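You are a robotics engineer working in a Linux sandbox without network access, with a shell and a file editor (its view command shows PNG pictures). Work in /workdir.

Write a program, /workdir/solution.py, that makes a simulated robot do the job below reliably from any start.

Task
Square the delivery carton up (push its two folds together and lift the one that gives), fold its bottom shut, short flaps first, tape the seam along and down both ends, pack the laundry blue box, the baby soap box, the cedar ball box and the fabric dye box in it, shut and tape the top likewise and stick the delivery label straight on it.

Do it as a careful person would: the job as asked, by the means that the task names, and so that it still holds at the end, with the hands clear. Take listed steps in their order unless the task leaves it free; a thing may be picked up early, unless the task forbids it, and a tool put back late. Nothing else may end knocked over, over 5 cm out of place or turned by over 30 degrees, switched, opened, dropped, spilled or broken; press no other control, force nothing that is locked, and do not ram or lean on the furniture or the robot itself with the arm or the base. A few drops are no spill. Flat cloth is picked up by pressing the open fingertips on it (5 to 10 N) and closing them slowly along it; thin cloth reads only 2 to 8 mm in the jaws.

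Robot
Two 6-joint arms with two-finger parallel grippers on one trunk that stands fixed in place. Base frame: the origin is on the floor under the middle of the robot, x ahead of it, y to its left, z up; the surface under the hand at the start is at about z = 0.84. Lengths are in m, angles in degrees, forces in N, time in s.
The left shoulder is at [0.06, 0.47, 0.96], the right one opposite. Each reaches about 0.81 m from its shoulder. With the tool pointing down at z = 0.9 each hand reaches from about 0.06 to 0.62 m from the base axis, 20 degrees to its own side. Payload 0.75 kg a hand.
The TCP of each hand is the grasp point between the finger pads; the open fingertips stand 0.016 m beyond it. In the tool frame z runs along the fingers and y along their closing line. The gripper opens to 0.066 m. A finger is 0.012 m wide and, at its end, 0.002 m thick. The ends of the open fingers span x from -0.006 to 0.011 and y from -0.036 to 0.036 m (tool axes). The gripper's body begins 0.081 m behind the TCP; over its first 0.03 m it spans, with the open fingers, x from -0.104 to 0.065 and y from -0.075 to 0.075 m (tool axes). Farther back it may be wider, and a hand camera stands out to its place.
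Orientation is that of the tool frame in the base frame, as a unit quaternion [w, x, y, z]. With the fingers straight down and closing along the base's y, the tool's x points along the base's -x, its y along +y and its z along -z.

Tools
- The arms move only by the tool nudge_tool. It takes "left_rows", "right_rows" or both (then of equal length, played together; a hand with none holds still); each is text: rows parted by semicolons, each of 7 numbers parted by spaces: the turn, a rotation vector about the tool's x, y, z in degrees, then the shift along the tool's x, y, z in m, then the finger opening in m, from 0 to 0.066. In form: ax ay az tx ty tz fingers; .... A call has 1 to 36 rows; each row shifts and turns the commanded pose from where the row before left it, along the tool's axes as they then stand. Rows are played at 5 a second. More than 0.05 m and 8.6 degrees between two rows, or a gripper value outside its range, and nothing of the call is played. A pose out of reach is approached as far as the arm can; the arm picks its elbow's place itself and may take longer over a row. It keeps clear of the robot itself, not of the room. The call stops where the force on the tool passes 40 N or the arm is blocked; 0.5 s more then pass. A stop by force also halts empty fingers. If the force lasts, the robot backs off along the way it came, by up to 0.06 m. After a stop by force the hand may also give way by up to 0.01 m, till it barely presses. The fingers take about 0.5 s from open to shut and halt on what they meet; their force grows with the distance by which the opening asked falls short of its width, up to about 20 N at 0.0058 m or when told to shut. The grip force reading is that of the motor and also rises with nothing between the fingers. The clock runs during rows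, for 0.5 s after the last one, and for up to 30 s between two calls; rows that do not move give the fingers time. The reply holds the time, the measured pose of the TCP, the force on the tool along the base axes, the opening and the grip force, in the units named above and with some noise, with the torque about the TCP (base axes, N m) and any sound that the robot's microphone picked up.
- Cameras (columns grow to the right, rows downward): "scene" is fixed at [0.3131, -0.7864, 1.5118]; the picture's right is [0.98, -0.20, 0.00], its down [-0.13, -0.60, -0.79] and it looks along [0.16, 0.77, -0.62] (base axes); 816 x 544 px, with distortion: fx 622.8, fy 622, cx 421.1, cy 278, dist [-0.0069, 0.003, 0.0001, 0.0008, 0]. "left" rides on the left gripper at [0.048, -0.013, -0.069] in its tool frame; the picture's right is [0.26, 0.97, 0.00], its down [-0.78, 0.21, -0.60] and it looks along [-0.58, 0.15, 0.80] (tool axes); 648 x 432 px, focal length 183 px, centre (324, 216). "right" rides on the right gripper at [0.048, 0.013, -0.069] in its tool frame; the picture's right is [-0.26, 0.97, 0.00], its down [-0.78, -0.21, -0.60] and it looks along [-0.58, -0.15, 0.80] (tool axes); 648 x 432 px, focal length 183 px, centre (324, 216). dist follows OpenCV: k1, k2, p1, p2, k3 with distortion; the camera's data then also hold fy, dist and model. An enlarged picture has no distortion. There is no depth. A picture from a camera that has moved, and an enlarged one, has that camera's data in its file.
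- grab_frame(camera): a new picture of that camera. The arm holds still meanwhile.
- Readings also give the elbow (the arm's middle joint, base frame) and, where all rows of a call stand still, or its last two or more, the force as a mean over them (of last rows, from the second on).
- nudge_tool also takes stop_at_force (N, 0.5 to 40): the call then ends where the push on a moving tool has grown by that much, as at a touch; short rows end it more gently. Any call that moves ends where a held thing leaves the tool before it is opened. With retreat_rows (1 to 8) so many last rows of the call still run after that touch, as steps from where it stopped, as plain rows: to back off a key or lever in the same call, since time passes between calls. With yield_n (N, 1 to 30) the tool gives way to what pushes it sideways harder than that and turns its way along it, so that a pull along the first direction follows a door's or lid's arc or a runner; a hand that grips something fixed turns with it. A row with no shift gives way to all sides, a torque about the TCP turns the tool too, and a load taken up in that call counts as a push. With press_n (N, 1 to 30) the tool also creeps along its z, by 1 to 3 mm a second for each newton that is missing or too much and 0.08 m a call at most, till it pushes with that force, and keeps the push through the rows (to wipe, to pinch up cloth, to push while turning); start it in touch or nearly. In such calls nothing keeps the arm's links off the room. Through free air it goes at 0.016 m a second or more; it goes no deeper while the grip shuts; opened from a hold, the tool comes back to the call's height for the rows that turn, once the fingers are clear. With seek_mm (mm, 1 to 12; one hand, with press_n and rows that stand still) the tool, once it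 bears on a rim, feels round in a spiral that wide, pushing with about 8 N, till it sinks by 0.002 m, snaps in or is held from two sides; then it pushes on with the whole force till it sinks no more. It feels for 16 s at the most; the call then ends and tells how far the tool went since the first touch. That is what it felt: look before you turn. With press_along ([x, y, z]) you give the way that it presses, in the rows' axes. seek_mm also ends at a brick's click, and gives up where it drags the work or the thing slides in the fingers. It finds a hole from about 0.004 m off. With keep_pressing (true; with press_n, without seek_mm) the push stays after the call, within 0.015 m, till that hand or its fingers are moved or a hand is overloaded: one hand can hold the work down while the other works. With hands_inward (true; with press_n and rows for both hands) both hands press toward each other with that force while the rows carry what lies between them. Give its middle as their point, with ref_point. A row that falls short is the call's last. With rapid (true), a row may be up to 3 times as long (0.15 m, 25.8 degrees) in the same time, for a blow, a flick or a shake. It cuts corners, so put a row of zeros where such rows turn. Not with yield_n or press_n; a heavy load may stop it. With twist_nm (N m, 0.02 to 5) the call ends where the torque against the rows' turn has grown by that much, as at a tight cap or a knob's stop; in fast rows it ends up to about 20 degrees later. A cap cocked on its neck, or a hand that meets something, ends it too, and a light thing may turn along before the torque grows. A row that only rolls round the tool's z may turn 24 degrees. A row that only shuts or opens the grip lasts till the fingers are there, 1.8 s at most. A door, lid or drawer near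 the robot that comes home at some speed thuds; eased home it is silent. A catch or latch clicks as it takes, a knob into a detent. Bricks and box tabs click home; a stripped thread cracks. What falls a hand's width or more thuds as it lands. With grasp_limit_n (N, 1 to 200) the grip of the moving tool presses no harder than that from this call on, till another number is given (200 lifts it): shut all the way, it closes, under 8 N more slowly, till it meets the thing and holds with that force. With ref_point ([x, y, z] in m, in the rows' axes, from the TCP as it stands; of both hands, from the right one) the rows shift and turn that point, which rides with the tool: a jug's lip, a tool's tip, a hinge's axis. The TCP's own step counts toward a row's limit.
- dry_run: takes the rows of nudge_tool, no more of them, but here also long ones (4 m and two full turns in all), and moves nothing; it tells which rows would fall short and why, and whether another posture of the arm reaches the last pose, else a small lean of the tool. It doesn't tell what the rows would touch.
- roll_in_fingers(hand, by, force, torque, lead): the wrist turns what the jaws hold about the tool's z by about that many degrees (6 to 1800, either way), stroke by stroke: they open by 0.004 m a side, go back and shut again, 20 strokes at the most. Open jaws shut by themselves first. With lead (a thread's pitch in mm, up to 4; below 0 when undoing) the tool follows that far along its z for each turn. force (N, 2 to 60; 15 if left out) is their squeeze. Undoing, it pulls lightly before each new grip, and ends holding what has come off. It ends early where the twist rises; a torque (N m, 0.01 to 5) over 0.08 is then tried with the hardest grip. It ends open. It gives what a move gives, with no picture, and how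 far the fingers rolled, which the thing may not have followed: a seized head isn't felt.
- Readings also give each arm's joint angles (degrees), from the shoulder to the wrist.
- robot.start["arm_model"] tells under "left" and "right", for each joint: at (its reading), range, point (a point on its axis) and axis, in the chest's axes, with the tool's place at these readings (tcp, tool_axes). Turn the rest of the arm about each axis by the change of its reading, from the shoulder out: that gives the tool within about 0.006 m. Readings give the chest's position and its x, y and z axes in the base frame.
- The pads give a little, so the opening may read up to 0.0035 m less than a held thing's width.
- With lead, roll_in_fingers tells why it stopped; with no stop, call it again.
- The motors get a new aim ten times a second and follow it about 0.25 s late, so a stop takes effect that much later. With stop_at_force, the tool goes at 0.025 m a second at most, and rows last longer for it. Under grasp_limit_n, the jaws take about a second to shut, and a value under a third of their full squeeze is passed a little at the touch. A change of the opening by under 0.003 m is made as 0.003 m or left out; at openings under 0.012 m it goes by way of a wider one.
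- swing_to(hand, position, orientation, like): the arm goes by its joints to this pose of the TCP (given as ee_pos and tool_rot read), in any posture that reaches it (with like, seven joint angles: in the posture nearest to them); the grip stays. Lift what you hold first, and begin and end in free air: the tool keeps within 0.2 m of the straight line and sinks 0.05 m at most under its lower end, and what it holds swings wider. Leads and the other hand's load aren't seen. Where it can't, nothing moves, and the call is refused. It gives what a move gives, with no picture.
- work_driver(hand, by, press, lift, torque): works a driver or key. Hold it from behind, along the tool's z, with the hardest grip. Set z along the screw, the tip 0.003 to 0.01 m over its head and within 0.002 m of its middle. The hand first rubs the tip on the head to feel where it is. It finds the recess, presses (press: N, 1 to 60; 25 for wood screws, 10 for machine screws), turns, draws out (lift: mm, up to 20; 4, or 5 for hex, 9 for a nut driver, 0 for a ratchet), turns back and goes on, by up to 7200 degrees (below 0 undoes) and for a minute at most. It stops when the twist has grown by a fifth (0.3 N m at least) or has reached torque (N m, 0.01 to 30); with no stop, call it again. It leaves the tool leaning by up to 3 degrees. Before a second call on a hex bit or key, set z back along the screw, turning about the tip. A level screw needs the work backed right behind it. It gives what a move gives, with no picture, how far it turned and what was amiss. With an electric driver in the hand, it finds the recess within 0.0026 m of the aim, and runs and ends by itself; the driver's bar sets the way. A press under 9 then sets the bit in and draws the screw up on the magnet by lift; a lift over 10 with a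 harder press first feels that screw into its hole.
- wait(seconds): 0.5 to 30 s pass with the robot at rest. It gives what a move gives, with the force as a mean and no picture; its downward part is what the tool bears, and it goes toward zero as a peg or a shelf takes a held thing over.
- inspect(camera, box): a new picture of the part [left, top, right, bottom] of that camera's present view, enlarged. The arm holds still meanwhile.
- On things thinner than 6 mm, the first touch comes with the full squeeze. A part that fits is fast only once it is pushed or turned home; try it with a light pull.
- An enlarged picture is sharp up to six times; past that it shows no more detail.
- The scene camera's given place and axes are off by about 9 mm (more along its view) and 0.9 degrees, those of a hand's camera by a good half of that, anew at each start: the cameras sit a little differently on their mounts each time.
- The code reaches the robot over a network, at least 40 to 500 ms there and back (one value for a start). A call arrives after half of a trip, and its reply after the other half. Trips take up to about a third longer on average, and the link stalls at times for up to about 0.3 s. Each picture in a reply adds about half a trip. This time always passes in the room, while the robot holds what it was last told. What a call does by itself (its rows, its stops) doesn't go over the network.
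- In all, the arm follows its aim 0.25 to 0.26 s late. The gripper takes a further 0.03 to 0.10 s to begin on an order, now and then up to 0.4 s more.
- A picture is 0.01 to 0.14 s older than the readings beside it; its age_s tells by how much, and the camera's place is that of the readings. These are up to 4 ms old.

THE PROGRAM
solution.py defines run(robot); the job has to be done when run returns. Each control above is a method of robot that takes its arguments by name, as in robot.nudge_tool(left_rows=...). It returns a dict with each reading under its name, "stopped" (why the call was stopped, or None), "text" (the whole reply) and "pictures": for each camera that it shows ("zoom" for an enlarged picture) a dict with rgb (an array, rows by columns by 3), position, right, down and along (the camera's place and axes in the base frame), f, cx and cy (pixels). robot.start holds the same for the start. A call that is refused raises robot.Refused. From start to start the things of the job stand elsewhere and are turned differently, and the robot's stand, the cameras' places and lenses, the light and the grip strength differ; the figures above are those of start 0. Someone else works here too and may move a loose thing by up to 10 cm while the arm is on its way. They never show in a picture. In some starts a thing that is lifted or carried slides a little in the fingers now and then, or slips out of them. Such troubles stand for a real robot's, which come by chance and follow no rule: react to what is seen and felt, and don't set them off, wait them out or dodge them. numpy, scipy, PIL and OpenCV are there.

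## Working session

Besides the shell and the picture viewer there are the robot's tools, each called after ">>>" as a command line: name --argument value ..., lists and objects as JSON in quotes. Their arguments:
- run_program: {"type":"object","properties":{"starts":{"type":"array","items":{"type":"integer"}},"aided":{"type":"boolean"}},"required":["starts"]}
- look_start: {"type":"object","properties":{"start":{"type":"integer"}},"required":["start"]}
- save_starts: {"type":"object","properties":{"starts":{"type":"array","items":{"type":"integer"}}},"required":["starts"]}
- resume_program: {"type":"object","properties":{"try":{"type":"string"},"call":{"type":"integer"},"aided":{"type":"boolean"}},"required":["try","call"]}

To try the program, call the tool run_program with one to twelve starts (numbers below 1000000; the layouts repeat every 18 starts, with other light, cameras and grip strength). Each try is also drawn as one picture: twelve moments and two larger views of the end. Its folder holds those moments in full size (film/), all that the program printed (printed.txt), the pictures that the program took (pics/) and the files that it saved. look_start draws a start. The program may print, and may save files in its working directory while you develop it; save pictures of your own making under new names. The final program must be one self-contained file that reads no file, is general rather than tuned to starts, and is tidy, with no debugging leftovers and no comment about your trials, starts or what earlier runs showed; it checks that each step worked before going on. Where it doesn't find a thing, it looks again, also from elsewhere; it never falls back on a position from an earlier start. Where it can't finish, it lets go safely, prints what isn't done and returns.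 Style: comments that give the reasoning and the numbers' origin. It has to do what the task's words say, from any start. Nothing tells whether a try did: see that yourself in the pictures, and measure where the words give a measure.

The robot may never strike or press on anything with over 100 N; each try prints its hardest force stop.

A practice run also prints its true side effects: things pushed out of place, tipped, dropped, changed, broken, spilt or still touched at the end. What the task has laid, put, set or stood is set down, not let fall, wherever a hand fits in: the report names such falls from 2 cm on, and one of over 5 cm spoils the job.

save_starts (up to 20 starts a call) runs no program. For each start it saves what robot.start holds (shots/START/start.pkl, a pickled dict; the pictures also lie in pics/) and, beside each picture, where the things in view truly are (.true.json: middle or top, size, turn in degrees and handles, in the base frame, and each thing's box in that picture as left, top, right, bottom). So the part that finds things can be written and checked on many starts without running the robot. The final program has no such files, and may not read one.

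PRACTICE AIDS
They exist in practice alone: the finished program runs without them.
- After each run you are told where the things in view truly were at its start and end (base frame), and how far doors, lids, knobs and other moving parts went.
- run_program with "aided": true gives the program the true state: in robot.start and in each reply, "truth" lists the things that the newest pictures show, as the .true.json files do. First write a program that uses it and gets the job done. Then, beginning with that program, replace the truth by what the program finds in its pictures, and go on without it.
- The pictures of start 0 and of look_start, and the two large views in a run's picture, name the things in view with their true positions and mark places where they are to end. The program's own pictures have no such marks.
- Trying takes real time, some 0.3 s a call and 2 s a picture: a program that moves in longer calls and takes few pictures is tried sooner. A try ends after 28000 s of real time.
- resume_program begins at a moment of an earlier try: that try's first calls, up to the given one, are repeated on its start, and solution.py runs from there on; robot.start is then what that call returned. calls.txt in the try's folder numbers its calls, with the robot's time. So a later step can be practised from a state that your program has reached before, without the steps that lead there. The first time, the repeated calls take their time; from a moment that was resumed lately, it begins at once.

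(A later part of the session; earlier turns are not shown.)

```bash
cd /workdir; cat src/b_arm.py
```

```text
from a_geom import *
# ---------------------------------------------------------------- the arms

# Link lengths and joint ranges as robot.start["arm_model"] gives them, taken back to all joints at zero.
UPPER_ARM, FOREARM, HAND = vec(0.0595, 0, 0.3), 0.3, 0.2
JOINT_LOW, JOINT_HIGH = vec(-175, -104, 2, -175, -105, -175), vec(175, 70, 178, 175, 126, 175)
LINKS = ((rot_z, 2, 0 * X), (rot_y, 1, 0 * X), (rot_y, 1, UPPER_ARM), (rot_z, 2, 0.2 * Z), (rot_y, 1, 0.1 * Z),
         (rot_z, 2, 0.07 * Z))
# Mass (kg) and its centre for the links after the waist: typical for an arm of this build.
MASSES = ((1, 0.80, vec(0.02, 0, 0.227)), (2, 0.39, 0.105 * Z), (3, 0.27, 0.05 * Z), (4, 0.13, 0.047 * Z),
          (5, 0.60, vec(-0.015, 0, 0.045)))
# A joint rests off its command by SAG per N m of weight, and trails it by STICK plus DRAG per N m
# (degrees, fitted to the readings against the commands).
SAG = vec(0.31, 0.22, 0.12, 0.55, 0.25, 0.3)
STICK = vec(0.16, 0.50, 0.35, 0.22, 0.26, 0.19)
DRAG = vec(0, 0.10, 0.04, 0, 0, 0)
OPEN = 0.066
TIP = 0.016  # the fingertips stand this far beyond the TCP
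# Beyond this distance from shoulder to wrist, the joints' friction alone reads as 40 N and stops the arm.
REACH = 0.555
# A finger, measured in pictures. Per row: the tool's z, half its width, and where its inner and its outer face are.
FINGER = np.array([(TIP, 0.006, 0, 0.002), (0.006, 0.009, 0.001, 0.007), (-0.006, 0.013, 0.002, 0.012),
                   (-0.02, 0.017, 0.004, 0.018), (-0.035, 0.021, 0.005, 0.024), (-0.05, 0.027, 0.007, 0.027),
                   (-0.07, 0.021, 0.007, 0.027)])


def tip(point, R):
    """The tool's pose that puts the fingertips at a point."""
    return Pose(point - R[:, 2] * TIP, R)


def finger_points(opening, steps=1):
    """Points on both fingers, in tool axes."""
    rings = np.array([[(0.002 + sx * wide, sy * (opening / 2 + y), z) for y in (inner, outer) for sx in (-1, 0, 1)
                       for sy in (-1, 1)] for z, wide, inner, outer in FINGER])
    return np.concatenate([np.linspace(a, b, steps + 1)[1:] for a, b in zip(rings, rings[1:])] + [rings[:1]]).reshape(-1, 3)


# The finger rail, the motor, the camera block on its bracket, and the wrist (tool axes, measured in pictures).
HAND_BLOCKS = np.array([span((-0.025, 0.027), (-0.075, 0.075), (-0.097, -0.072)),
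                        span((-0.038, 0.015), (-0.035, 0.035), (-0.13, -0.08)),
                        span((-0.07, -0.035), (-0.02, 0.02), (-0.132, -0.108)),
                        span((-0.107, -0.064), (-0.023, 0.023), (-0.135, -0.09)),
                        span((-0.025, 0.025), (-0.03, 0.03), (-0.2, -0.13))])


def edge_points(blocks, step=0.018):
    points = []
    for B in blocks:
        for a, b in EDGES:
            points += list(np.linspace(B[a], B[b], 2 + int(norm(B[a] - B[b]) / step)))
    return np.unique(np.round(points, 5), axis=0)


def rod(a, b, width):
    along = unit(b - a)
    return block((a + b) / 2, (width, width, norm(b - a)), axes(along, X if abs(along[0]) < 0.9 else Y))


class Arm:
    """One arm. Poses and joint angles here are true ones; `error` is what the motors' readings lack."""

    def __init__(self, name):
        self.name = name
        self.side = 1 if name == 'left' else -1
        self.shoulder = vec(0.06, 0.47 * self.side, 0.96)
        self.signs = vec(-self.side, 1, 1, -self.side, 1, -self.side)  # the left arm's roll joints count backward
        self.error = np.zeros(6)
        self.base = self.drawn = Pose(self.shoulder)  # where the arm truly stands, and where its controller has it
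        self.mount = np.zeros(6)  # the hand camera's shift (mm) and turn (degrees) on its mount
        stalk = span((0.025, 0.064), (-0.013 * self.side - 0.012, -0.013 * self.side + 0.012), (-0.088, -0.064))
        self.blocks = np.concatenate([HAND_BLOCKS, [stalk]])
        self.body = edge_points(self.blocks)
        self.load = None  # (mass, centre in tool axes, opening when it was gripped) of what is carried
        self.grip = OPEN
        self.trail = np.zeros(6)  # per joint, from -1 to 1: the way it last moved
        self.trim = np.zeros(6)  # what the model of sag and friction lacks at the present place
        self.read = self.q = self.pose = self.force = self.opening = self.goal = self.q_goal = self.sent = None

    def has_lost_load(self):
        return bool(self.load) and self.opening < self.load[2] / 2

    def frames(self, q, base=None):
        """Each joint's point, the axes after it and its own axis; and the tool's pose."""
        p, R, joints = (base or self.base).p, (base or self.base).R, []
        for angle, (rot, axis, offset) in zip(q, LINKS):
            p = p + R @ offset
            R = R @ rot(angle)
            joints.append((p, R, R[:, axis]))
        return joints, Pose(p + R[:, 2] * (HAND - 0.07), R)

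    def forward(self, q, base=None):
        return self.frames(q, base)[1]

    def stretch(self, pose):
        """Distance from shoulder to wrist; the arm is straight at 0.606 m."""
        return norm(pose.p - pose.R[:, 2] * HAND - self.shoulder)

    def postures(self, pose, margin=0.0):
        """The joint angles that give this pose, elbow up: none, one or two."""
        pose = self.base.inv() * pose
        w = pose.p - pose.R[:, 2] * HAND
        upper = norm(UPPER_ARM)
        c = (w @ w - upper ** 2 - FOREARM ** 2) / (2 * upper * FOREARM)
        if abs(c) > 1:
            return []
        bend, crank = math.acos(c), math.atan2(UPPER_ARM[0], UPPER_ARM[2])
        lean = math.atan2(math.hypot(w[0], w[1]), w[2]) - math.atan2(FOREARM * math.sin(bend), upper + FOREARM * c)
        arm = np.degrees([math.atan2(w[1], w[0]), lean - crank, bend + crank])
        M = (rot_z(arm[0]) @ rot_y(arm[1] + arm[2])).T @ pose.R
        found = [np.r_[arm, np.degrees([math.atan2(s * M[1, 2], s * M[0, 2]),
                                        math.atan2(s * math.hypot(M[0, 2], M[1, 2]), M[2, 2]),
                                        math.atan2(s * M[2, 1], -s * M[2, 0])])] for s in (1, -1)]
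        return [q for q in found if (q - self.error > JOINT_LOW + margin).all()
                and (q - self.error < JOINT_HIGH - margin).all()]

    def posture(self, pose, like):
        return min(self.postures(pose, 1.0), key=lambda q: np.abs(q - like).sum(), default=None)

    def courses(self, poses, margin=4.0):
        """The ways to go through all these poses without a jump of the joints: each a list of postures."""
        found = []
        for q in self.postures(poses[0], margin):
            way = [q]
            for pose in poses[1:]:
                way += [q for q in self.postures(pose, margin) if np.abs(q - way[-1]).max() < 45][:1]
            if len(way) == len(poses):
                found.append(way)
        return found

    def start_for(self, poses):
        """The posture at the first pose from which the joints go through the others evenly, and clear of their stops."""
        def jumps(q):
            way = [q]
            for pose in poses[1:]:
                way.append(min(self.postures(pose, 4.0), key=lambda q: np.abs(q - way[-1]).sum(), default=way[-1]))
            return (np.diff(way, axis=0) ** 2).sum() + np.abs(way).max()

        return min(self.postures(poses[0], 2.0), key=jumps, default=None)

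    def with_roll(self, pose, q):
        """The posture near q that keeps q's forearm roll, has the fingertips where `pose` has them, and its axes
        as nearly as that allows."""
        def miss(change):
            at = self.forward(q + np.insert(change, 3, 0))
            return np.r_[(at.ahead(TIP).p - pose.ahead(TIP).p) * 3000, turn_of(at.R @ pose.R.T)]

        return q + np.insert(least_squares(miss, np.zeros(5)).x, 3, 0)

    def weight(self, q):
        """The torque of gravity about each joint."""
        joints, tool = self.frames(q)
        masses = [(link, mass, joints[link][0] + joints[link][1] @ centre) for link, mass, centre in MASSES]
        if self.load:
            masses.append((5, self.load[0], tool(self.load[1])))
        return vec(*[sum(9.81 * mass * (axis[1] * (at[0] - p[0]) - axis[0] * (at[1] - p[1]))
                         for link, mass, at in masses if link >= j) for j, (p, _, axis) in enumerate(joints)])

    def command(self, q):
        """The pose to command so that the arm truly comes to q, against its sag and friction."""
        torque = self.weight(q)
        lead = self.trail * (STICK + DRAG * np.abs(torque)) - SAG * torque + self.trim
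        return self.forward(q - self.error + lead, self.drawn)

    def pressing(self, pose, force):
        """The pose to aim for so that the fingertips, kept at `pose` by what they touch, push with `force`."""
        q = self.posture(pose, self.q_goal)
        if q is None:
            return pose
        at = pose.ahead(TIP).p
        return self.forward(q + SAG * vec(*[axis @ np.cross(at - p, force) for p, _, axis in self.frames(q)[0]]))

    def points(self, pose, opening=None, fingers=True):
        tips = finger_points(self.grip if opening is None else opening)
        return pose(np.concatenate([self.body, tips]) if fingers else self.body)

    def limbs(self, q):
        """Upper arm, forearm and wrist housing as blocks."""
        joints = self.frames(q)[0]
        elbow, wrist, R = joints[2][0], joints[4][0], joints[3][1]
        return np.array([rod(self.shoulder, elbow, 0.07), rod(elbow, wrist, 0.055),
                         block(wrist + R @ vec(0, 0, -0.015), (0.075, 0.085, 0.09), R)])

    def solid(self, q, opening=None):
        """The whole arm as blocks."""
        half = (self.grip if opening is None else opening) / 2
        fingers = [span((0.002 - wide, 0.002 + wide), sorted((s * (half + inner), s * (half + outer))), z)
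                   for s in (-1, 1) for wide, inner, outer, z in ((0.011, 0, 0.009, (0, TIP)),
                                                                  (0.019, 0.002, 0.02, (-0.028, 0)),
                                                                  (0.027, 0.004, 0.027, (-0.072, -0.028)))]
        return np.concatenate([self.limbs(q), self.forward(q)(np.concatenate([self.blocks, fingers]))])


class Rig:
    """Both arms, driven in true poses."""

    def __init__(self, robot):
        self.robot = robot
        self.left, self.right = self.arms = Arm('left'), Arm('right')
        self.reply = None
        self.heard = {'rip': 0, 'snap': 0}  # how often the tape has been heard coming off its roll, and being cut
        self.mount = np.zeros(6)  # the scene camera's shift (mm) and turn (degrees)
        self.tints = dict.fromkeys(('scene', 'left', 'right'), (1, 1, 1))
        self.take(robot.start)
        for arm in self.arms:
            arm.grip = arm.opening
            self.adopt(arm)

    def take(self, reply):
        self.reply = reply
        for arm in self.arms:
            if arm.name + '_ee_pos' in reply:
                angles = reply[arm.name + '_joint angles']
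                arm.read = vec(*angles[:2], *angles[3:]) * arm.signs
                arm.told = Pose(reply[arm.name + '_ee_pos'], from_quat(reply[arm.name + '_tool_rot']))
                arm.force = vec(*reply.get(arm.name + '_mean force', reply[arm.name + '_contact_force']))
                arm.opening = reply[arm.name + '_opening']
            arm.q = arm.read + arm.error
            arm.pose = arm.forward(arm.q) + (arm.told.p - arm.forward(arm.read, arm.drawn).p)
        return reply

    def adopt(self, arm):
        """After a stop the command is not known; it is taken to be the one that holds the arm where it is."""
        arm.trail, arm.trim = np.zeros(6), np.zeros(6)
        arm.goal, arm.q_goal, arm.sent = arm.pose, arm.q, arm.command(arm.q)

    def swing(self, arm, q):
        """Go straight by the joints to a posture, through free air."""
        trail, arm.trail, arm.trim = arm.trail, np.clip((q - arm.q) / 2, -1, 1), np.zeros(6)
        sent, angles = arm.command(q), [float(a) for a in (q - arm.error) * arm.signs]
        try:
            reply = self.take(self.robot.swing_to(hand=arm.name, position=[float(c) for c in sent.p],
                                                  orientation=to_quat(sent.R), like=angles[:2] + [0.0] + angles[2:]))
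        except self.robot.Refused as refusal:
            # It refuses wide arcs, and ways close by the other arm. Rows cannot pass the straight wrist.
            print('refused', arm.name, arm.q_goal.round(), q.round(), refusal)
            arm.trail, far = trail, np.abs(q - arm.q_goal).max()
            if far < 60 and q[4] * arm.q_goal[4] > 0:
                return self.follow({arm: np.linspace(arm.q_goal, q, 2 + int(far / 5))[1:]})
            if far < 25:
                raise Stopped(f'the {arm.name} arm cannot swing: {refusal}')
            between = max((arm.q_goal + (q - arm.q_goal) * share for share in (0.4, 0.6)), key=lambda at: abs(at[4]))
            self.swing(arm, between)
            return self.swing(arm, q)
        arm.goal, arm.q_goal, arm.sent = arm.forward(q), q, sent
        short = reply['stopped'] or norm(arm.pose.p - arm.goal.p) > 0.03
        if short:
            self.adopt(arm)
        self.check_loads()
        if short:
            raise Stopped(f'the {arm.name} arm was stopped on its way: {reply["stopped"]}')

    def check_loads(self):
        for arm in self.arms:
            if arm.has_lost_load():
                raise Lost(f'what the {arm.name} hand held has slipped out')

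    def rows(self, arm, pose, grip):
        """The rows of nudge_tool that take an arm on to a true pose, or to a posture."""
        q, pose = (arm.posture(pose, arm.q_goal), pose) if isinstance(pose, Pose) else (pose, arm.forward(pose))
        if q is None or (np.abs(q - arm.q_goal).max() > 60 and abs(q[4]) > 22):
            raise Trouble(f'the {arm.name} hand cannot reach {pose.p.round(3)}')
        step = q - arm.q_goal
        if abs(step[3]) > 20:  # with the wrist nearly straight, the forearm has to roll far; it does so in stages
            first = self.rows(arm, arm.with_roll(pose, arm.q_goal + step * 18 / abs(step[3])), grip)
            return first + self.rows(arm, pose, grip)
        arm.trail = np.clip(arm.trail + step / 0.12, -1, 1)
        arm.trim = arm.trim * math.exp(-np.abs(step).max() / 25)
        sent = arm.command(q)
        local = arm.sent.inv() * sent
        arm.goal, arm.q_goal, arm.sent, arm.grip = pose, q, sent, grip
        spin = turn_of(local.R)
        parts = math.ceil(max(norm(local.p) / 0.048, norm(spin) / 8.3, 1e-6))
        return ['%.4f %.4f %.4f %.6f %.6f %.6f %.4f' % (*spin / parts, *turn(-spin * k / parts) @ local.p / parts, grip)
                for k in range(parts)]

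    def move(self, ways, speed=0.12, spin=30.0, hold=0, **options):
        """Move each arm through its list of poses, the arms' legs in step. A number in a list sets the jaws."""
        ways = {arm: way if isinstance(way, list) else [way] for arm, way in ways.items()}
        state = {arm: (arm.goal, arm.grip) for arm in ways}
        paths = {arm: [] for arm in ways}
        for leg in range(max(map(len, ways.values()))):
            ends, count = {}, 1
            for arm, way in ways.items():
                item = way[min(leg, len(way) - 1)]
                pose, grip = state[arm]
                ends[arm] = (item if isinstance(item, tuple) else (item, grip) if isinstance(item, Pose)
                             else (pose, item))
                step = pose.inv() * ends[arm][0]
                count = max(count, math.ceil(5 * max(norm(step.p) / speed, norm(turn_of(step.R)) / spin) - 1e-6),
                            3 if ends[arm][1] != grip else 1)
            for arm in ways:
                paths[arm] += [(state[arm][0].toward(ends[arm][0], k / count), ends[arm][1])
                               for k in range(1, count + 1)]
            state = ends
        steps = [{arm: paths[arm][k] for arm in ways} for k in range(len(paths[next(iter(ways))]))]
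        steps += steps[-1:] * hold
        for _ in range(4):
            done, stop = self.play(steps, options)
            if not stop:
                return
            # A flap that slides off a finger is also told as a held thing leaving; that is no reason to end.
            if 'left the tool' not in stop:
                break
            steps = steps[done:]
        raise Stopped(f'a move was stopped: {stop}')

    def follow(self, ways, **options):
        """Play postures, one a row: for ways on which a wrist goes straight, where poses would be ambiguous."""
        stop = self.play([{arm: (q, arm.grip) for arm, q in zip(ways, postures)} for postures in zip(*ways.values())],
                         options)[1]
        if stop:
            raise Stopped(f'a move was stopped: {stop}')

    def play(self, steps, options):
        """Send the steps, 36 rows a call. Returns how many were done, and why the rest was not."""
        arms = list(steps[0])
        saved = [dict(vars(arm)) for arm in arms]
        rows, owner = {arm: [] for arm in arms}, []
        try:
            for index, step in enumerate(steps):
                some = {arm: self.rows(arm, *step[arm]) for arm in arms}
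                count = max(map(len, some.values()))
                owner += [index] * count
                for arm in arms:
                    rows[arm] += some[arm] + ['0 0 0 0 0 0 %.4f' % arm.grip] * (count - len(some[arm]))
        except Trouble:
            for arm, state in zip(arms, saved):
                vars(arm).update(state)
            raise
        for first in range(0, len(owner), 36):
            text = {arm.name + '_rows': '; '.join(rows[arm][first:first + 36]) for arm in arms}
            reply = self.take(self.robot.nudge_tool(**text, **options))
            for sound in self.heard:
                self.heard[sound] += len(re.findall(rf'\b{sound}\b', reply['text']))
            short = re.search(r'hand out of reach.*', reply['text'])
            stop = reply['stopped'] or short and short[0]
            if stop:
                row = re.search(r'row (\d+)', stop)
                done = owner[min(first + (int(row[1]) - 1 if row else 0), len(owner) - 1)]
                for arm in arms:
                    self.adopt(arm)
                    arm.grip = steps[done][arm][1]
                break
        else:
            done, stop = len(steps), None
        self.check_loads()
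        return done, stop

    def settle(self, *arms, within=0.0012, tries=3):
        """In free air: take out what the readings still lack of the goal."""
        for _ in range(tries):
            off = [arm for arm in arms if norm(arm.goal.p - arm.pose.p) > within]
            if not off:
                return
            for arm in off:
                lack = arm.q_goal - arm.q
                lack = np.where(np.abs(lack) > 0.07, np.clip(lack, -2, 2), 0)
                onward = lack * arm.trail > 0.5 * np.abs(lack)
                arm.trim = arm.trim + np.where(onward, lack, 0)
                arm.trail = np.where(lack != 0, np.sign(lack), arm.trail)
            self.move({arm: arm.goal for arm in off})
```

```bash
cd /workdir/runs; grep -hE "^(tape|!|==)" 116_start9/log.txt | cut -c1-200; echo; grep -hE "^(tape|!)" 116_start21/log.txt | cut -c1-200; ls 116_start9/looks | grep -i tape
```

```text
== survey call 1 t=0 made 0
== square call 57 t=64 made 56
! square the carton up: not yet
== short call 107 t=130 made 106
== crease call 124 t=153 made 123
== long call 143 t=185 made 142
== tape call 168 t=221 made 167
tape -1 [16 17 17 16 15 16 15 15 13 13 14 13]
tape 0 [21 22 22 21 21 21 22 21 22 22 22 22 22 22 22 23 22 20]
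tape 1 [24 23 23 23 23 23 23 23 22 22 21 22]
== turn call 334 t=406 made 331
== spread call 364 t=439 made 361
== pack1 call 380 t=460 made 377
== pack2 call 417 t=498 made 414
== pack3 call 457 t=535 made 454
== pack4 call 492 t=572 made 489
== short2 call 530 t=609 made 527
== top call 548 t=636 made 545
== tape2 call 583 t=707 made 578
! tape the top: not yet
tape -1 [13 12 12 12 12 12 11 12 11 11 11 11]
tape 0 [24 22 21 21 21 22 22 22 22 22 22 22 22 22 22 22 21 21]
tape 1 [28 25 25 25 26 25 25 26 25 25 25 25]
== home call 840 t=1080 made 831
== label call 858 t=1100 made 849
== end call 895 t=1166 made 886
== finished call 897 made 888

! square the carton up: not yet
! tape the bottom: the roller is caught
! tape the bottom: not yet
tape -1 [15 15 15 15 15 15 15 15 15 15 15 14]
tape 0 [22 22 21 21 21 21 21 22 22 22 22 22 23 23 23 23 22 22]
tape 1 [25 26 24 24 24 24 24 24 24 24 24 24]
! tape the top: not yet
tape -1 [11 10 9 10 10 9 9 9 9 9 9 9]
tape 0 [24 21 21 21 22 23 22 22 23 23 23 23 23 23 22 22 21 21]
tape 1 [26 26 26 25 25 26 26 26 26 26 26 26]
057_tape_gun.pkl
057_tape_gun_board.pkl
170_tape_gun.pkl
172_tape_gun.pkl
184_tape_gun.pkl
186_tape_gun.pkl
195_tape_gun.pkl
197_tape_gun.pkl
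205_tape_gun.pkl
207_tape_gun.pkl
217_tape_gun_held.pkl
229_tape_gun_held.pkl
253_tape_gun_held.pkl
265_tape_gun_held.pkl
273_tape_gun_held.pkl
334_tape.pkl
585_tape_gun.pkl
587_tape_gun.pkl
596_tape_gun_held.pkl
608_tape_gun_held.pkl
690_tape_gun.pkl
692_tape_gun.pkl
703_tape_gun.pkl
705_tape_gun.pkl
713_tape_gun.pkl
715_tape_gun.pkl
725_tape_gun.pkl
727_tape_gun.pkl
736_tape_gun_held.pkl
748_tape_gun_held.pkl
771_tape_gun_held.pkl
780_tape_gun_held.pkl
840_tape.pkl
842_tape_gun.pkl
844_tape_gun.pkl
846_tape_gun.pkl
854_tape_gun.pkl
```

```bash
cd /workdir/runs; awk '/== tape2/,/== home/' 116_start9/log.txt | cut -c1-220 | head -60; grep -n "snap" 116_start9/texts.txt | cut -c1-200
```

```text
== tape2 call 583 t=707 made 578
[585] see gun 0.79 err [5.1 1. -0. ] yaw 0.8
[587] see gun 0.63 err [4.8 0.5 0.2] yaw 0.7
[596] see gun held 0.61 roller err [0 -1 -3] piv -0.4 true 0.1 [-70 17 -55]
[600] see carton 0.84 [338 -124 892] s 133 sh 87 [53 90 51 89] err [-1.9 -0.9 -0. ] 0.1 -0.3 [0 1 -2 1]
refused right [46. -4. 66. 0. 118. 46.] [-8. 7. 106. 108. 53. 110.] it found no way there; nothing moved
[608] see carton 0.81 [338 -125 893] s 133 sh 87 [90 90 79 90] err [-2.3 -1.7 0.9] 0.4 -0.2 [0 0 -11 0]
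[608] see gun held 0.41 roller err [-3 -1 -7] piv -0.5 true 1.4 [-69 19 -51]
[619] see carton 0.81 [338 -125 893] s 133 sh 87 [90 90 79 90] err [-2.4 -1.7 1.1] 0.4 -0.4 [0 0 -11 0]
[625] see carton 0.75 [338 -125 893] s 132 sh 87 [89 90 90 90] err [-2.3 -1.9 1.1] -0.2 -0.4 [-1 0 0 0]
[645] see carton 0.93 [338 -123 894] s 132 sh 87 [92 90 90 89] err [-1.4 -0.7 1.5] -0.0 -0.4 [1 0 0 -1]
[657] see carton 0.93 [339 -123 894] s 132 sh 87 [91 90 91 89] err [-1.2 -0.6 1.6] 0.0 -0.4 [1 0 1 -1]
refused right [111. 21. 84. 84. -69. 21.] [27. -28. 138. 62. 33. 20.] it found no way there; nothing moved
[688] see carton 0.90 [339 -124 892] s 132 sh 87 [88 90 83 90] err [-0.4 -1.2 -0.4] 0.0 -0.5 [-2 0 -7 0]
! tape the top: not yet
[690] see gun 0.71 err [3.3 1.4 -0. ] yaw 1.0
[692] see gun 0.52 err [3.8 0.6 -0. ] yaw 1.1
[703] see gun 0.68 err [3.1 1.4 -0. ] yaw 0.8
[705] see gun 0.55 err [3.5 0.9 -0.1] yaw 0.6
[713] see gun 0.69 err [3.7 0.9 -0. ] yaw 0.7
[715] see gun 0.54 err [4.1 0.4 -0.1] yaw 0.5
[725] see gun 0.73 err [3. 1.4 -0. ] yaw 0.8
[727] see gun 0.54 err [2.4 0.3 0. ] yaw 0.6
[736] see gun held 0.66 roller err [1 -3 -5] piv -0.3 true 0.9 [-73 18 -54]
[740] see carton 0.89 [339 -124 892] s 132 sh 87 [86 90 89 89] err [-1. -1.2 0.1] 0.1 -0.5 [-4 0 -1 -1]
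refused right [46. -4. 67. 0. 118. 46.] [-8. 7. 105. 108. 53. 110.] it found no way there; nothing moved
[748] see carton 0.80 [338 -125 893] s 133 sh 87 [90 90 79 90] err [-2.1 -2. 1. ] 0.5 -0.4 [0 0 -11 0]
[748] see gun held 0.40 roller err [-4 0 -6] piv 0.0 true 1.0 [-72 19 -52]
[753] see carton 0.79 [338 -125 893] s 133 sh 87 [85 90 79 90] err [-2.1 -2.1 1.1] 0.5 -0.4 [-5 0 -11 0]
[759] see carton 0.76 [338 -126 893] s 132 sh 87 [90 90 90 90] err [-2.4 -2.3 1.2] -0.2 -0.5 [-1 0 0 0]
[771] see carton 0.78 [338 -126 893] s 132 sh 87 [88 90 90 90] err [-2.4 -2. 1.2] -0.4 -0.5 [-2 0 0 0]
[771] see gun held 0.66 roller err [1 -3 -6] piv 0.6 true 0.4 [-72 21 -52]
[780] see carton 0.75 [338 -126 893] s 132 sh 87 [87 90 90 89] err [-2.4 -2.1 1.1] -0.4 -0.5 [-3 0 0 -1]
[780] see gun held 0.67 roller err [0 -1 -5] piv 0.5 true -0.2 [-71 21 -52]
[793] see carton 0.89 [339 -124 894] s 132 sh 87 [93 90 89 89] err [-1.2 -0.9 1.7] -0.0 -0.5 [3 0 -1 -1]
[805] see carton 0.93 [339 -123 894] s 132 sh 87 [91 90 92 89] err [-0.9 -0.6 1.7] -0.1 -0.5 [1 0 1 -1]
refused right [111. 22. 83. 84. -69. 21.] [27. -29. 139. 62. 33. 20.] it found no way there; nothing moved
[835] see carton 0.91 [340 -124 892] s 132 sh 87 [88 90 84 90] err [-0.4 -1.3 -0.4] 0.1 -0.4 [-3 0 -6 0]
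tape -1 [13 12 12 12 12 12 11 12 11 11 11 11]
tape 0 [24 22 21 21 21 22 22 22 22 22 22 22 22 22 22 22 21 21]
tape 1 [28 25 25 25 26 25 25 26 25 25 25 25]
== home call 840 t=1080 made 831
307:#307 t: 457.0 | left_ee_pos: [0.3879, -0.0367, 1.0356] | left_contact_force: [-1.6, 0.9, 17.7] | left_opening: 0.0 | left_joint angles: [42.1, 27.8, 0.0, 80.7, 79.3, 52.6, -100.0] | right_ee_pos: 
664:#669 t: 977.0 | left_ee_pos: [0.3259, -0.0017, 0.9572] | left_contact_force: [-1.0, 0.0, 17.2] | left_opening: 0.0 | left_joint angles: [47.7, 19.6, 0.0, 110.7, 106.9, 39.2, -129.6] | right_ee_pos
809:#816 t: 1162.1 | left_ee_pos: [0.3261, -0.0025, 0.9573] | left_contact_force: [-1.3, 0.3, 17.5] | left_opening: 0.0 | left_joint angles: [47.7, 19.7, 0.0, 110.3, 106.4, 39.2, -128.8] | right_ee_po
```

```bash
cd /workdir; cat src/h_look.py
```

```text
from f_calibrate import *
# ---------------------------------------------------------------- looking

PLATFORM = span((-0.3, 0.2), (-0.7, 0.7), (0.7, 0.833))  # what the arms stand on
WORK_AREA = vec(0.47, -0.1, TABLE)  # the middle of what both hands reach; the search for the carton starts here
CAMERA = vec(0.048, 0, -0.069)  # where a hand's camera rides, but for 13 mm to the side
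IN_JAWS = vec(8, 1.5, 8, 1.5, 8, 1.5)  # how a held thing may sit off, in tool axes: the jaws fix it along their line
HELD_DOWN = vec(8, 8, 3, 2, 2, 2)  # how the carton may slide and tip under the hands
LYING_STILL = vec(15, 15, 0.5, 0.1, 0.1, 8)  # how far a thing on the table may be from its guess: mm and degrees


class Looking:
    def blocks(self, without=None):
        """Everything that stands in the room, as far as it is known."""
        return np.concatenate([self.room, self.things(without)])

    def things(self, without=None, carried=False):
        known = [thing for thing in (self.carton, self.gun, self.label, self.feeder, *self.boards, *self.boxes)
                 if thing and thing.pose and thing is not without and (carried or not thing.holder)]
        return np.concatenate([np.zeros((0, 8, 3))] + [thing.blocks() for thing in known])

    def travel(self, arm, pose, grip=None, like=None):
        if grip is not None and grip != arm.grip:
            self.rig.move({arm: float(grip)})
        for tries_left in (2, 1, 0):
            try:
                return travel(self.rig, arm, pose, self.blocks(), like, self.held[arm.name])
            except Stopped:
                if not tries_left:
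                    raise

    def rest(self, arm):
        """Fold the arm up at its own side, out of the other one's way and of the scene camera's view."""
        q = vec(15 * arm.side, -25, 110, 0, 70, 0)
        self.travel(arm, arm.forward(q), None if arm.load else OPEN, q)

    def shot(self, camera):
        return View(self.rig.take(self.robot.grab_frame(camera=camera))['pictures'][camera], self.rig, camera)

    def watch(self, arm, point, distance, swerve=0, dip=45):
        """Take a picture of a point from about that far, from the arm's own side or `swerve` degrees round."""
        other = self.rig.arms[arm is self.left]
        blocks = np.concatenate([self.blocks(), other.solid(other.q)])
        toward = heading(point - arm.shoulder) + swerve
        for more, steeper, round_ in itertools.product((0, 0.05, 0.1, 0.18), (0, -12, 12, -24), (0, -20, 20)):
            # The free part of the picture is centred 14 degrees off the fingers' direction.
            eye = Pose(point, aim(toward + round_, dip + steeper)).ahead(-distance - more)
            pose = eye * Pose(R=rot_y(14)) * Pose(-CAMERA)
            q = arm.posture(pose, vec(0, 0, 90, 0, 0, 0))
            if (q is not None and arm.stretch(pose) < REACH and abs(q[4]) > 10
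                    and gap_to(arm, q, blocks, self.held[arm.name]) > 0.035):
                if norm(pose.p - arm.pose.p) > 0.015 or np.abs(q - arm.q).max() > 6 or arm.grip < OPEN:
                    self.travel(arm, pose, None if arm.load else OPEN, q)
                break
        return self.shot(arm.name)

    def find_flat_carton(self):
        """Find the flat carton, and calibrate the arms and the cameras on it."""
        rig = self.rig
        for swerve in (0, 25, -25):
            views = [self.watch(arm, WORK_AREA, 0.42, swerve * arm.side, 50) for arm in rig.arms] + [self.shot('scene')]
            start = vec(WORK_AREA[0], WORK_AREA[1] + WIDE / 2, 0)
            found = sweep_for(views, flat_blocks(start), ['tan'], 0.24, range(-24, 25, 8), step=0.012)[0] * on_table(start)
            place = vec(*found.p[:2], heading(found.R[:, 0]))
            self.carton = lying(found, 2)
            views = []
            for arm, other in (rig.arms, rig.arms[::-1]):
                self.rest(other)
                if arm is self.left:
                    self.rest(arm)
                    views.append(self.shot('scene'))
                for q in calibration_postures(arm, self.carton.pose.p, self.blocks()):
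                    self.travel(arm, arm.forward(q), like=q)
                    views.append(self.shot(arm.name))
            place, agreement = calibrate(rig, views, place)
            rig.take({})
            for arm in rig.arms:
                arm.q_goal, arm.goal = arm.q, arm.pose
            self.carton = lying(on_table(place), 2)
            print('calibrated', place, np.round(agreement, 2))
            if min(np.sort(agreement[1:10])[2], np.sort(agreement[10:])[2]) > 0.75:
                return views
        raise Trouble('the flat carton was not found')

    def fit_thing(self, thing, views, guess, spread=LYING_STILL, frame=Pose(), **options):
        """The pose near a guess, both in the axes of `frame`, that agrees best with the views, and how well it does."""
        def pose(values):
            return nudged(values, guess.p) * guess

        values, agreement = fit(views, lambda values: (frame * pose(values))(thing.shape), np.zeros(6), spread,
                                   thing.colours, self.things(thing, True), step=min(0.008, thing.size[1] / 10), **options)
        return pose(values), agreement

    def support(self, point):
        """The height of the table, or of the board, under a point."""
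        over = [board for board in self.boards if board.pose
                and (np.abs(board.pose.inv()(point)[:2]) < board.size[:2] / 2).all()]
        return TABLE + BOARD * bool(over)

    def search(self, thing, views, guess, reach, turns, enough=0.6):
        """Look for a thing on the table up to `reach` from a guess. Notes where it is, and tells how well it agrees, or 0."""
        pose, agreement = self.fit_thing(thing, views, guess)
        if agreement < enough + 0.2:
            for motion in sweep_for(views, guess(thing.shape), thing.colours, reach, turns, self.things(thing, True),
                                    min(0.008, thing.size[1] / 8))[:5]:
                pose, agreement = max((pose, agreement), self.fit_thing(thing, views, motion * guess), key=lambda pair: pair[1])
                if agreement > enough + 0.25:
                    break
        self.seen(thing, views, pose, agreement)
        if agreement > enough:
            thing.pose = pose
        return agreement * (agreement > enough)

    def survey(self):
        """Find everything on the table."""
        views = self.find_flat_carton()
        flat = self.carton.blocks()
        (near, right, _), (far, left, _) = flat.min((0, 1)), flat.max((0, 1))
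        over_table = [view for view in views if view.pose.p[0] > near]
        (self.table_edge, self.table_slant), _ = fit(
            over_table, lambda values: Pose((values[0], 0, TABLE), rot_z(values[1]))(span((0, 1), (-1.5, 1.5), (-0.001, 0))[None]),
            vec(near - 0.04, 0), vec(0.05, 1), ['white'], flat, (70, 25, 8, 4), step=0.02)
        corners = (self.table_edge, right - 0.35), (far + 0.1, left + 0.35)
        for swerve in (0, 30, -30):
            roll = spot(views, ['tape'], *corners, TABLE + 0.05, 0.1)
            goods = np.mean([spot(views, box.colours, *corners, TABLE + 0.035, 0.04) for box in self.boxes], 0)
            close = [self.watch(self.right, roll - 0.07 * X, 0.3, swerve + more, dip) for more, dip in ((0, 75), (45, 60))]
            self.rest(self.right)
            close += [self.watch(self.left, goods + 0.02 * X, 0.3, swerve + more, dip) for more, dip in ((30, 55), (-15, 70))]
            views += close
            found = [self.gun.pose or self.search(self.gun, close[:2], Pose(vec(*(roll - ROLL)[:2], TABLE + BOARD + 0.029)), 0.04, range(-40, 41, 10))]
            for box in self.boxes:
                guess = Pose(spot(close[2:], box.colours, *corners, TABLE + BOARD + box.size[2] / 2, 0.04))
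                found.append(box.pose or self.search(box, close[2:] + views[:1], guess, 0.02, range(0, 180, 15)))
            guess = Pose(spot(views, ['dark'], goods[:2] - (0, 0.15), goods[:2] + (0.3, 0.15), TABLE + BOARD + FEEDER[2] / 2, 0.1))
            found.append(self.feeder.pose or self.search(self.feeder, close[2:] + views[:1], guess, 0.05, range(-20, 21, 10), 0.35))
            top = (self.feeder.pose or guess) * Pose((-0.025, 0, FEEDER[2] / 2))
            found.append(self.label.pose or self.search(self.label, close[2:] + views[:1], top, 0.04, range(-10, 11, 5), 0.5))
            for board, middle, pair in zip(self.boards, (roll - ROLL, goods + 0.09 * X), (close[:2], close[2:])):
                found.append(board.pose or self.search(board, pair + views[:1], Pose(vec(*middle[:2], TABLE + BOARD)), 0.06, range(-20, 21, 5), 0.4))
            if all(found):
                break
        else:
            raise Trouble('not all the things of the job were found')
        # The instruction sheet leans away behind the carton; the hands keep out of that wedge.
        self.room = np.array([PLATFORM, on_table((self.table_edge, 0, self.table_slant))(span((0, 0.8), (-0.9, 0.9), (-0.14, 0))),
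                              Pose((far + 0.09, (left + right) / 2, TABLE), rot_y(30))(span((0, 0.2), (-0.25, 0.2), (0, 0.35)))])

    def see(self, thing, arm, distance=0.24, dip=65):
        """Find a thing that lies on the table anew; someone may have moved it by 0.1 m. Looks from three sides."""
        views = []
        for swerve in (0, 35, -35):
            views.append(self.watch(arm, thing.pose(thing.shape).mean((0, 1)), distance + abs(swerve) / 400, swerve, dip))
            if self.search(thing, views, thing.pose, 0.12 if swerve else 0.02, range(-45, 46, 15)):
                return
        raise Trouble(f'the {thing.name} was not found')

    def stays(self, thing, arm, within=0.004):
        """From where the hand is now, just before it takes a thing: is that still where it was seen?"""
        before = thing.pose
        return self.search(thing, [self.shot(arm.name)], before, 0.01, (0,), 0.5) and np.abs(
            thing.pose(thing.shape) - before(thing.shape)).max() < within

    def shots(self, *cameras):
        return [self.shot(camera) for camera in cameras]

    def see_held(self, thing, views):
        """Measure how a thing sits in the jaws. It may have slid down between them, or swung about their line."""
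        hand = thing.holder.pose
        spread = IN_JAWS * (1 if thing is self.gun else vec(1, 1, 1, 3, 1, 3))  # a box is held at the fingertips only
        down = unit((hand.R.T @ -Z) * (1, 0, 1))
        pose, agreement = thing.in_hand, 0
        for slide, swing in itertools.product((0, 0.015, 0.03), (0, 18, -18, 36, -36, 54, -54)):
            guess = (thing.in_hand + down * slide).turned(swing * Y, thing.pinch)
            found, score = self.fit_thing(thing, views, guess, spread, hand)
            if score > agreement + 0.08:
                pose, agreement = found, score
            if agreement > 0.65:
                break
        self.seen(thing, views, hand * pose, agreement)
        if agreement > 0.5:
            thing.in_hand = pose
            self.held[thing.holder.name] = pose(edge_points(thing.parts, 0.03))
        return agreement > 0.5

    def fit_carton(self, views, guess, spread=LYING_STILL):
        taped = guess.flaps[BOTTOM].max() > 45
        place = place_of(guess) if guess.lies else guess.pose

        def model(values):
            pose = nudged(values[:6], place.p) * place
            return lying(pose, values[6]) if guess.lies else Carton(pose, values[6], [guess.flaps[BOTTOM], values[7:]])

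        prior = np.r_[np.zeros(6), guess.shear, guess.flaps[TOP]]
        spread = np.r_[spread, 0.3 if taped or guess.shear < 5 else 8, [10] * 4]
        values, agreement = fit(views, lambda values: model(values).blocks(), prior, spread, guess.colours,
                                   self.things(self.carton, True), (20, 10, 5, 3))
        return model(values), agreement

    def find_carton(self, views, guesses, enough):
        """The carton that agrees best with the views, from guesses of which the likeliest comes first.

        If none agrees well enough where it is guessed, each is also tried up to 0.12 m and 30 degrees from there."""
        carton, agreement = guesses[0], 0
        for moved in (False, True):
            for guess in guesses if agreement < enough else ():
                motions = sweep_for(views, guess.blocks(), guess.colours, 0.12, range(-30, 31, 10))[:2] if moved else [Pose()]
                for motion in motions:
                    found, score = self.fit_carton(views, Carton(motion * guess.pose, guess.shear, guess.flaps))
                    if score > agreement + 0.04:
                        carton, agreement = found, score
        carton, agreement = self.fit_carton(views, carton)
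        # Of two flaps that were pushed together, one may have stayed behind.
        differ = np.abs(guesses[-1].flaps - carton.flaps) > 20
        for wall in np.flatnonzero(differ[TOP] & ~differ[BOTTOM].any()):
            mixed = carton.copy()
            mixed.flaps[TOP, wall] = guesses[-1].flaps[TOP, wall]
            found, score = self.fit_carton(views, mixed)
            if score > agreement and self.evidence(views, found) > self.evidence(views, carton) + 20:
                carton, agreement = found, score
        self.seen_carton(views, carton, agreement)
        return carton, agreement

    def evidence(self, views, carton):
        """How many more points of the outline lie on an edge than not. Unlike their share, a hidden flap adds nothing."""
        outlines = [Outline(view, carton.blocks(), self.things(self.carton, True)).match(carton.colours, 3) for view in views]
        return sum(2 * (np.abs(outline.misses(outline.points)) < 1.5).sum() - len(outline.at) for outline in outlines)

    def short_flap_angle(self, views, wall):
        """A folded short flap is not on the carton's outline, but its edge shows bright against the dark inside."""
        carton, angles = self.carton, np.arange(56, 112)
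        edge = [[(x, FLAP + beyond, 0) for x in np.linspace(-0.06, 0.06, 13)] for beyond in (-0.003, 0.003)]
        points = np.array([carton.flap(wall, angle)(edge) for angle in angles])
        contrast, in_the_way = 0, np.delete(carton.blocks(), (3 * RIGHT + 2, 3 * LEFT + 2), 0)
        for view in views:
            seen = view.sees(points.reshape(-1, 3), in_the_way).reshape(points.shape[:-1]).all(1)
            bright = np.log(view.sample(view.pixels(points)).mean(-1) + 20)
            contrast = contrast + (seen * np.clip(bright[:, 0] - bright[:, 1], -0.6, 0.6)).sum(1)
        return angles[gaussian_filter1d(contrast, 1.5).argmax()] if contrast.max() > 4 else carton.flaps[TOP, wall]

    def see_carton(self, *others):
        """Draw both hands back, and find the carton's place and its folds from them. `others` is how else it may be."""
        views = []
        for swerve in (0, 25, -25):
            middle = self.carton.blocks().mean((0, 1))
            views += [self.watch(arm, middle, 0.36, swerve, 45) for arm in self.rig.arms if not arm.load]
            views += [] if swerve else [self.shot('scene')]
            carton, agreement = self.find_carton(views, [self.carton, *others], 0.72)
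            if agreement > 0.6:
                self.carton = carton
                for wall in (RIGHT, LEFT):
                    if carton.flaps[TOP, wall] > 72 and carton.flaps[TOP, [FAR, NEAR]].max() < 25:
                        carton.flaps[TOP, wall] = self.short_flap_angle(views, wall)
                return
        raise Trouble('the carton was not found as it should be')

    def carton_stays(self):
        """From where the hands are now, just before they touch the carton: is it still where it was seen?"""
        carton, agreement = self.find_carton(self.shots('left', 'right', 'scene'), [self.carton], 0.55)
        # From so near, with the hands in the way, a corner may seem up to 10 mm off.
        if agreement > 0.55 and np.abs(carton.blocks()[::3] - self.carton.blocks()[::3]).max() > 0.015:
            self.carton = carton
            raise Trouble('the carton has been moved')

    def track_carton(self):
        """While the left hand holds the carton's lid down: follow how it has slid or tipped. Returns the views."""
        views = self.shots('left', 'scene')
        carton, agreement = self.fit_carton(views, self.carton, HELD_DOWN)
        self.seen_carton(views, carton, agreement)
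        if agreement < 0.4:
            raise Trouble('the carton is no longer under the left hand')
        if agreement > 0.6:
            self.carton.pose = carton.pose
        self.steer = np.zeros(3)  # what the roller has been steered by so far is now in the carton's pose
        return views

    def carry(self, arm, thing, mass, pinch=TIP):
        """Note that the hand now holds the thing, at that z of the tool. The jaws have squared and centred it."""
        seat = arm.pose.inv() * thing.pose
        seat = seat.turned(np.degrees(np.cross(seat.R[:, 1], Y)) * np.sign(seat.R[1, 1]), pinch * Z)
        thing.holder, thing.in_hand, thing.pinch = arm, seat - Y * seat(thing.handle)[1], pinch * Z
        arm.load = (mass, thing.in_hand.p, arm.opening)
        self.held[arm.name] = thing.in_hand(edge_points(thing.parts, 0.03))

    def let_go(self, thing):
        arm = thing.holder
        thing.pose, thing.holder = arm.pose * thing.in_hand, None
        arm.load, self.held[arm.name] = None, ()

    def set_down(self, thing, place, opening, like=None):
        """Lay a held thing on the table, as it has been seen to sit in the jaws."""
        rig, arm = self.rig, thing.holder
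        low = place * thing.in_hand.inv()
        self.travel(arm, low + 0.09 * Z, like=like)
        rig.move({arm: low + 0.025 * Z}, speed=0.08)
        rig.settle(arm)
        rig.move({arm: low}, speed=0.03)
        self.let_go(thing)
        thing.pose = place
        rig.move({arm: [opening, low + 0.11 * Z]}, speed=0.08)

    def seen_carton(self, views, carton, agreement):
        pass

    def seen(self, thing, views, pose, agreement):
        pass
```

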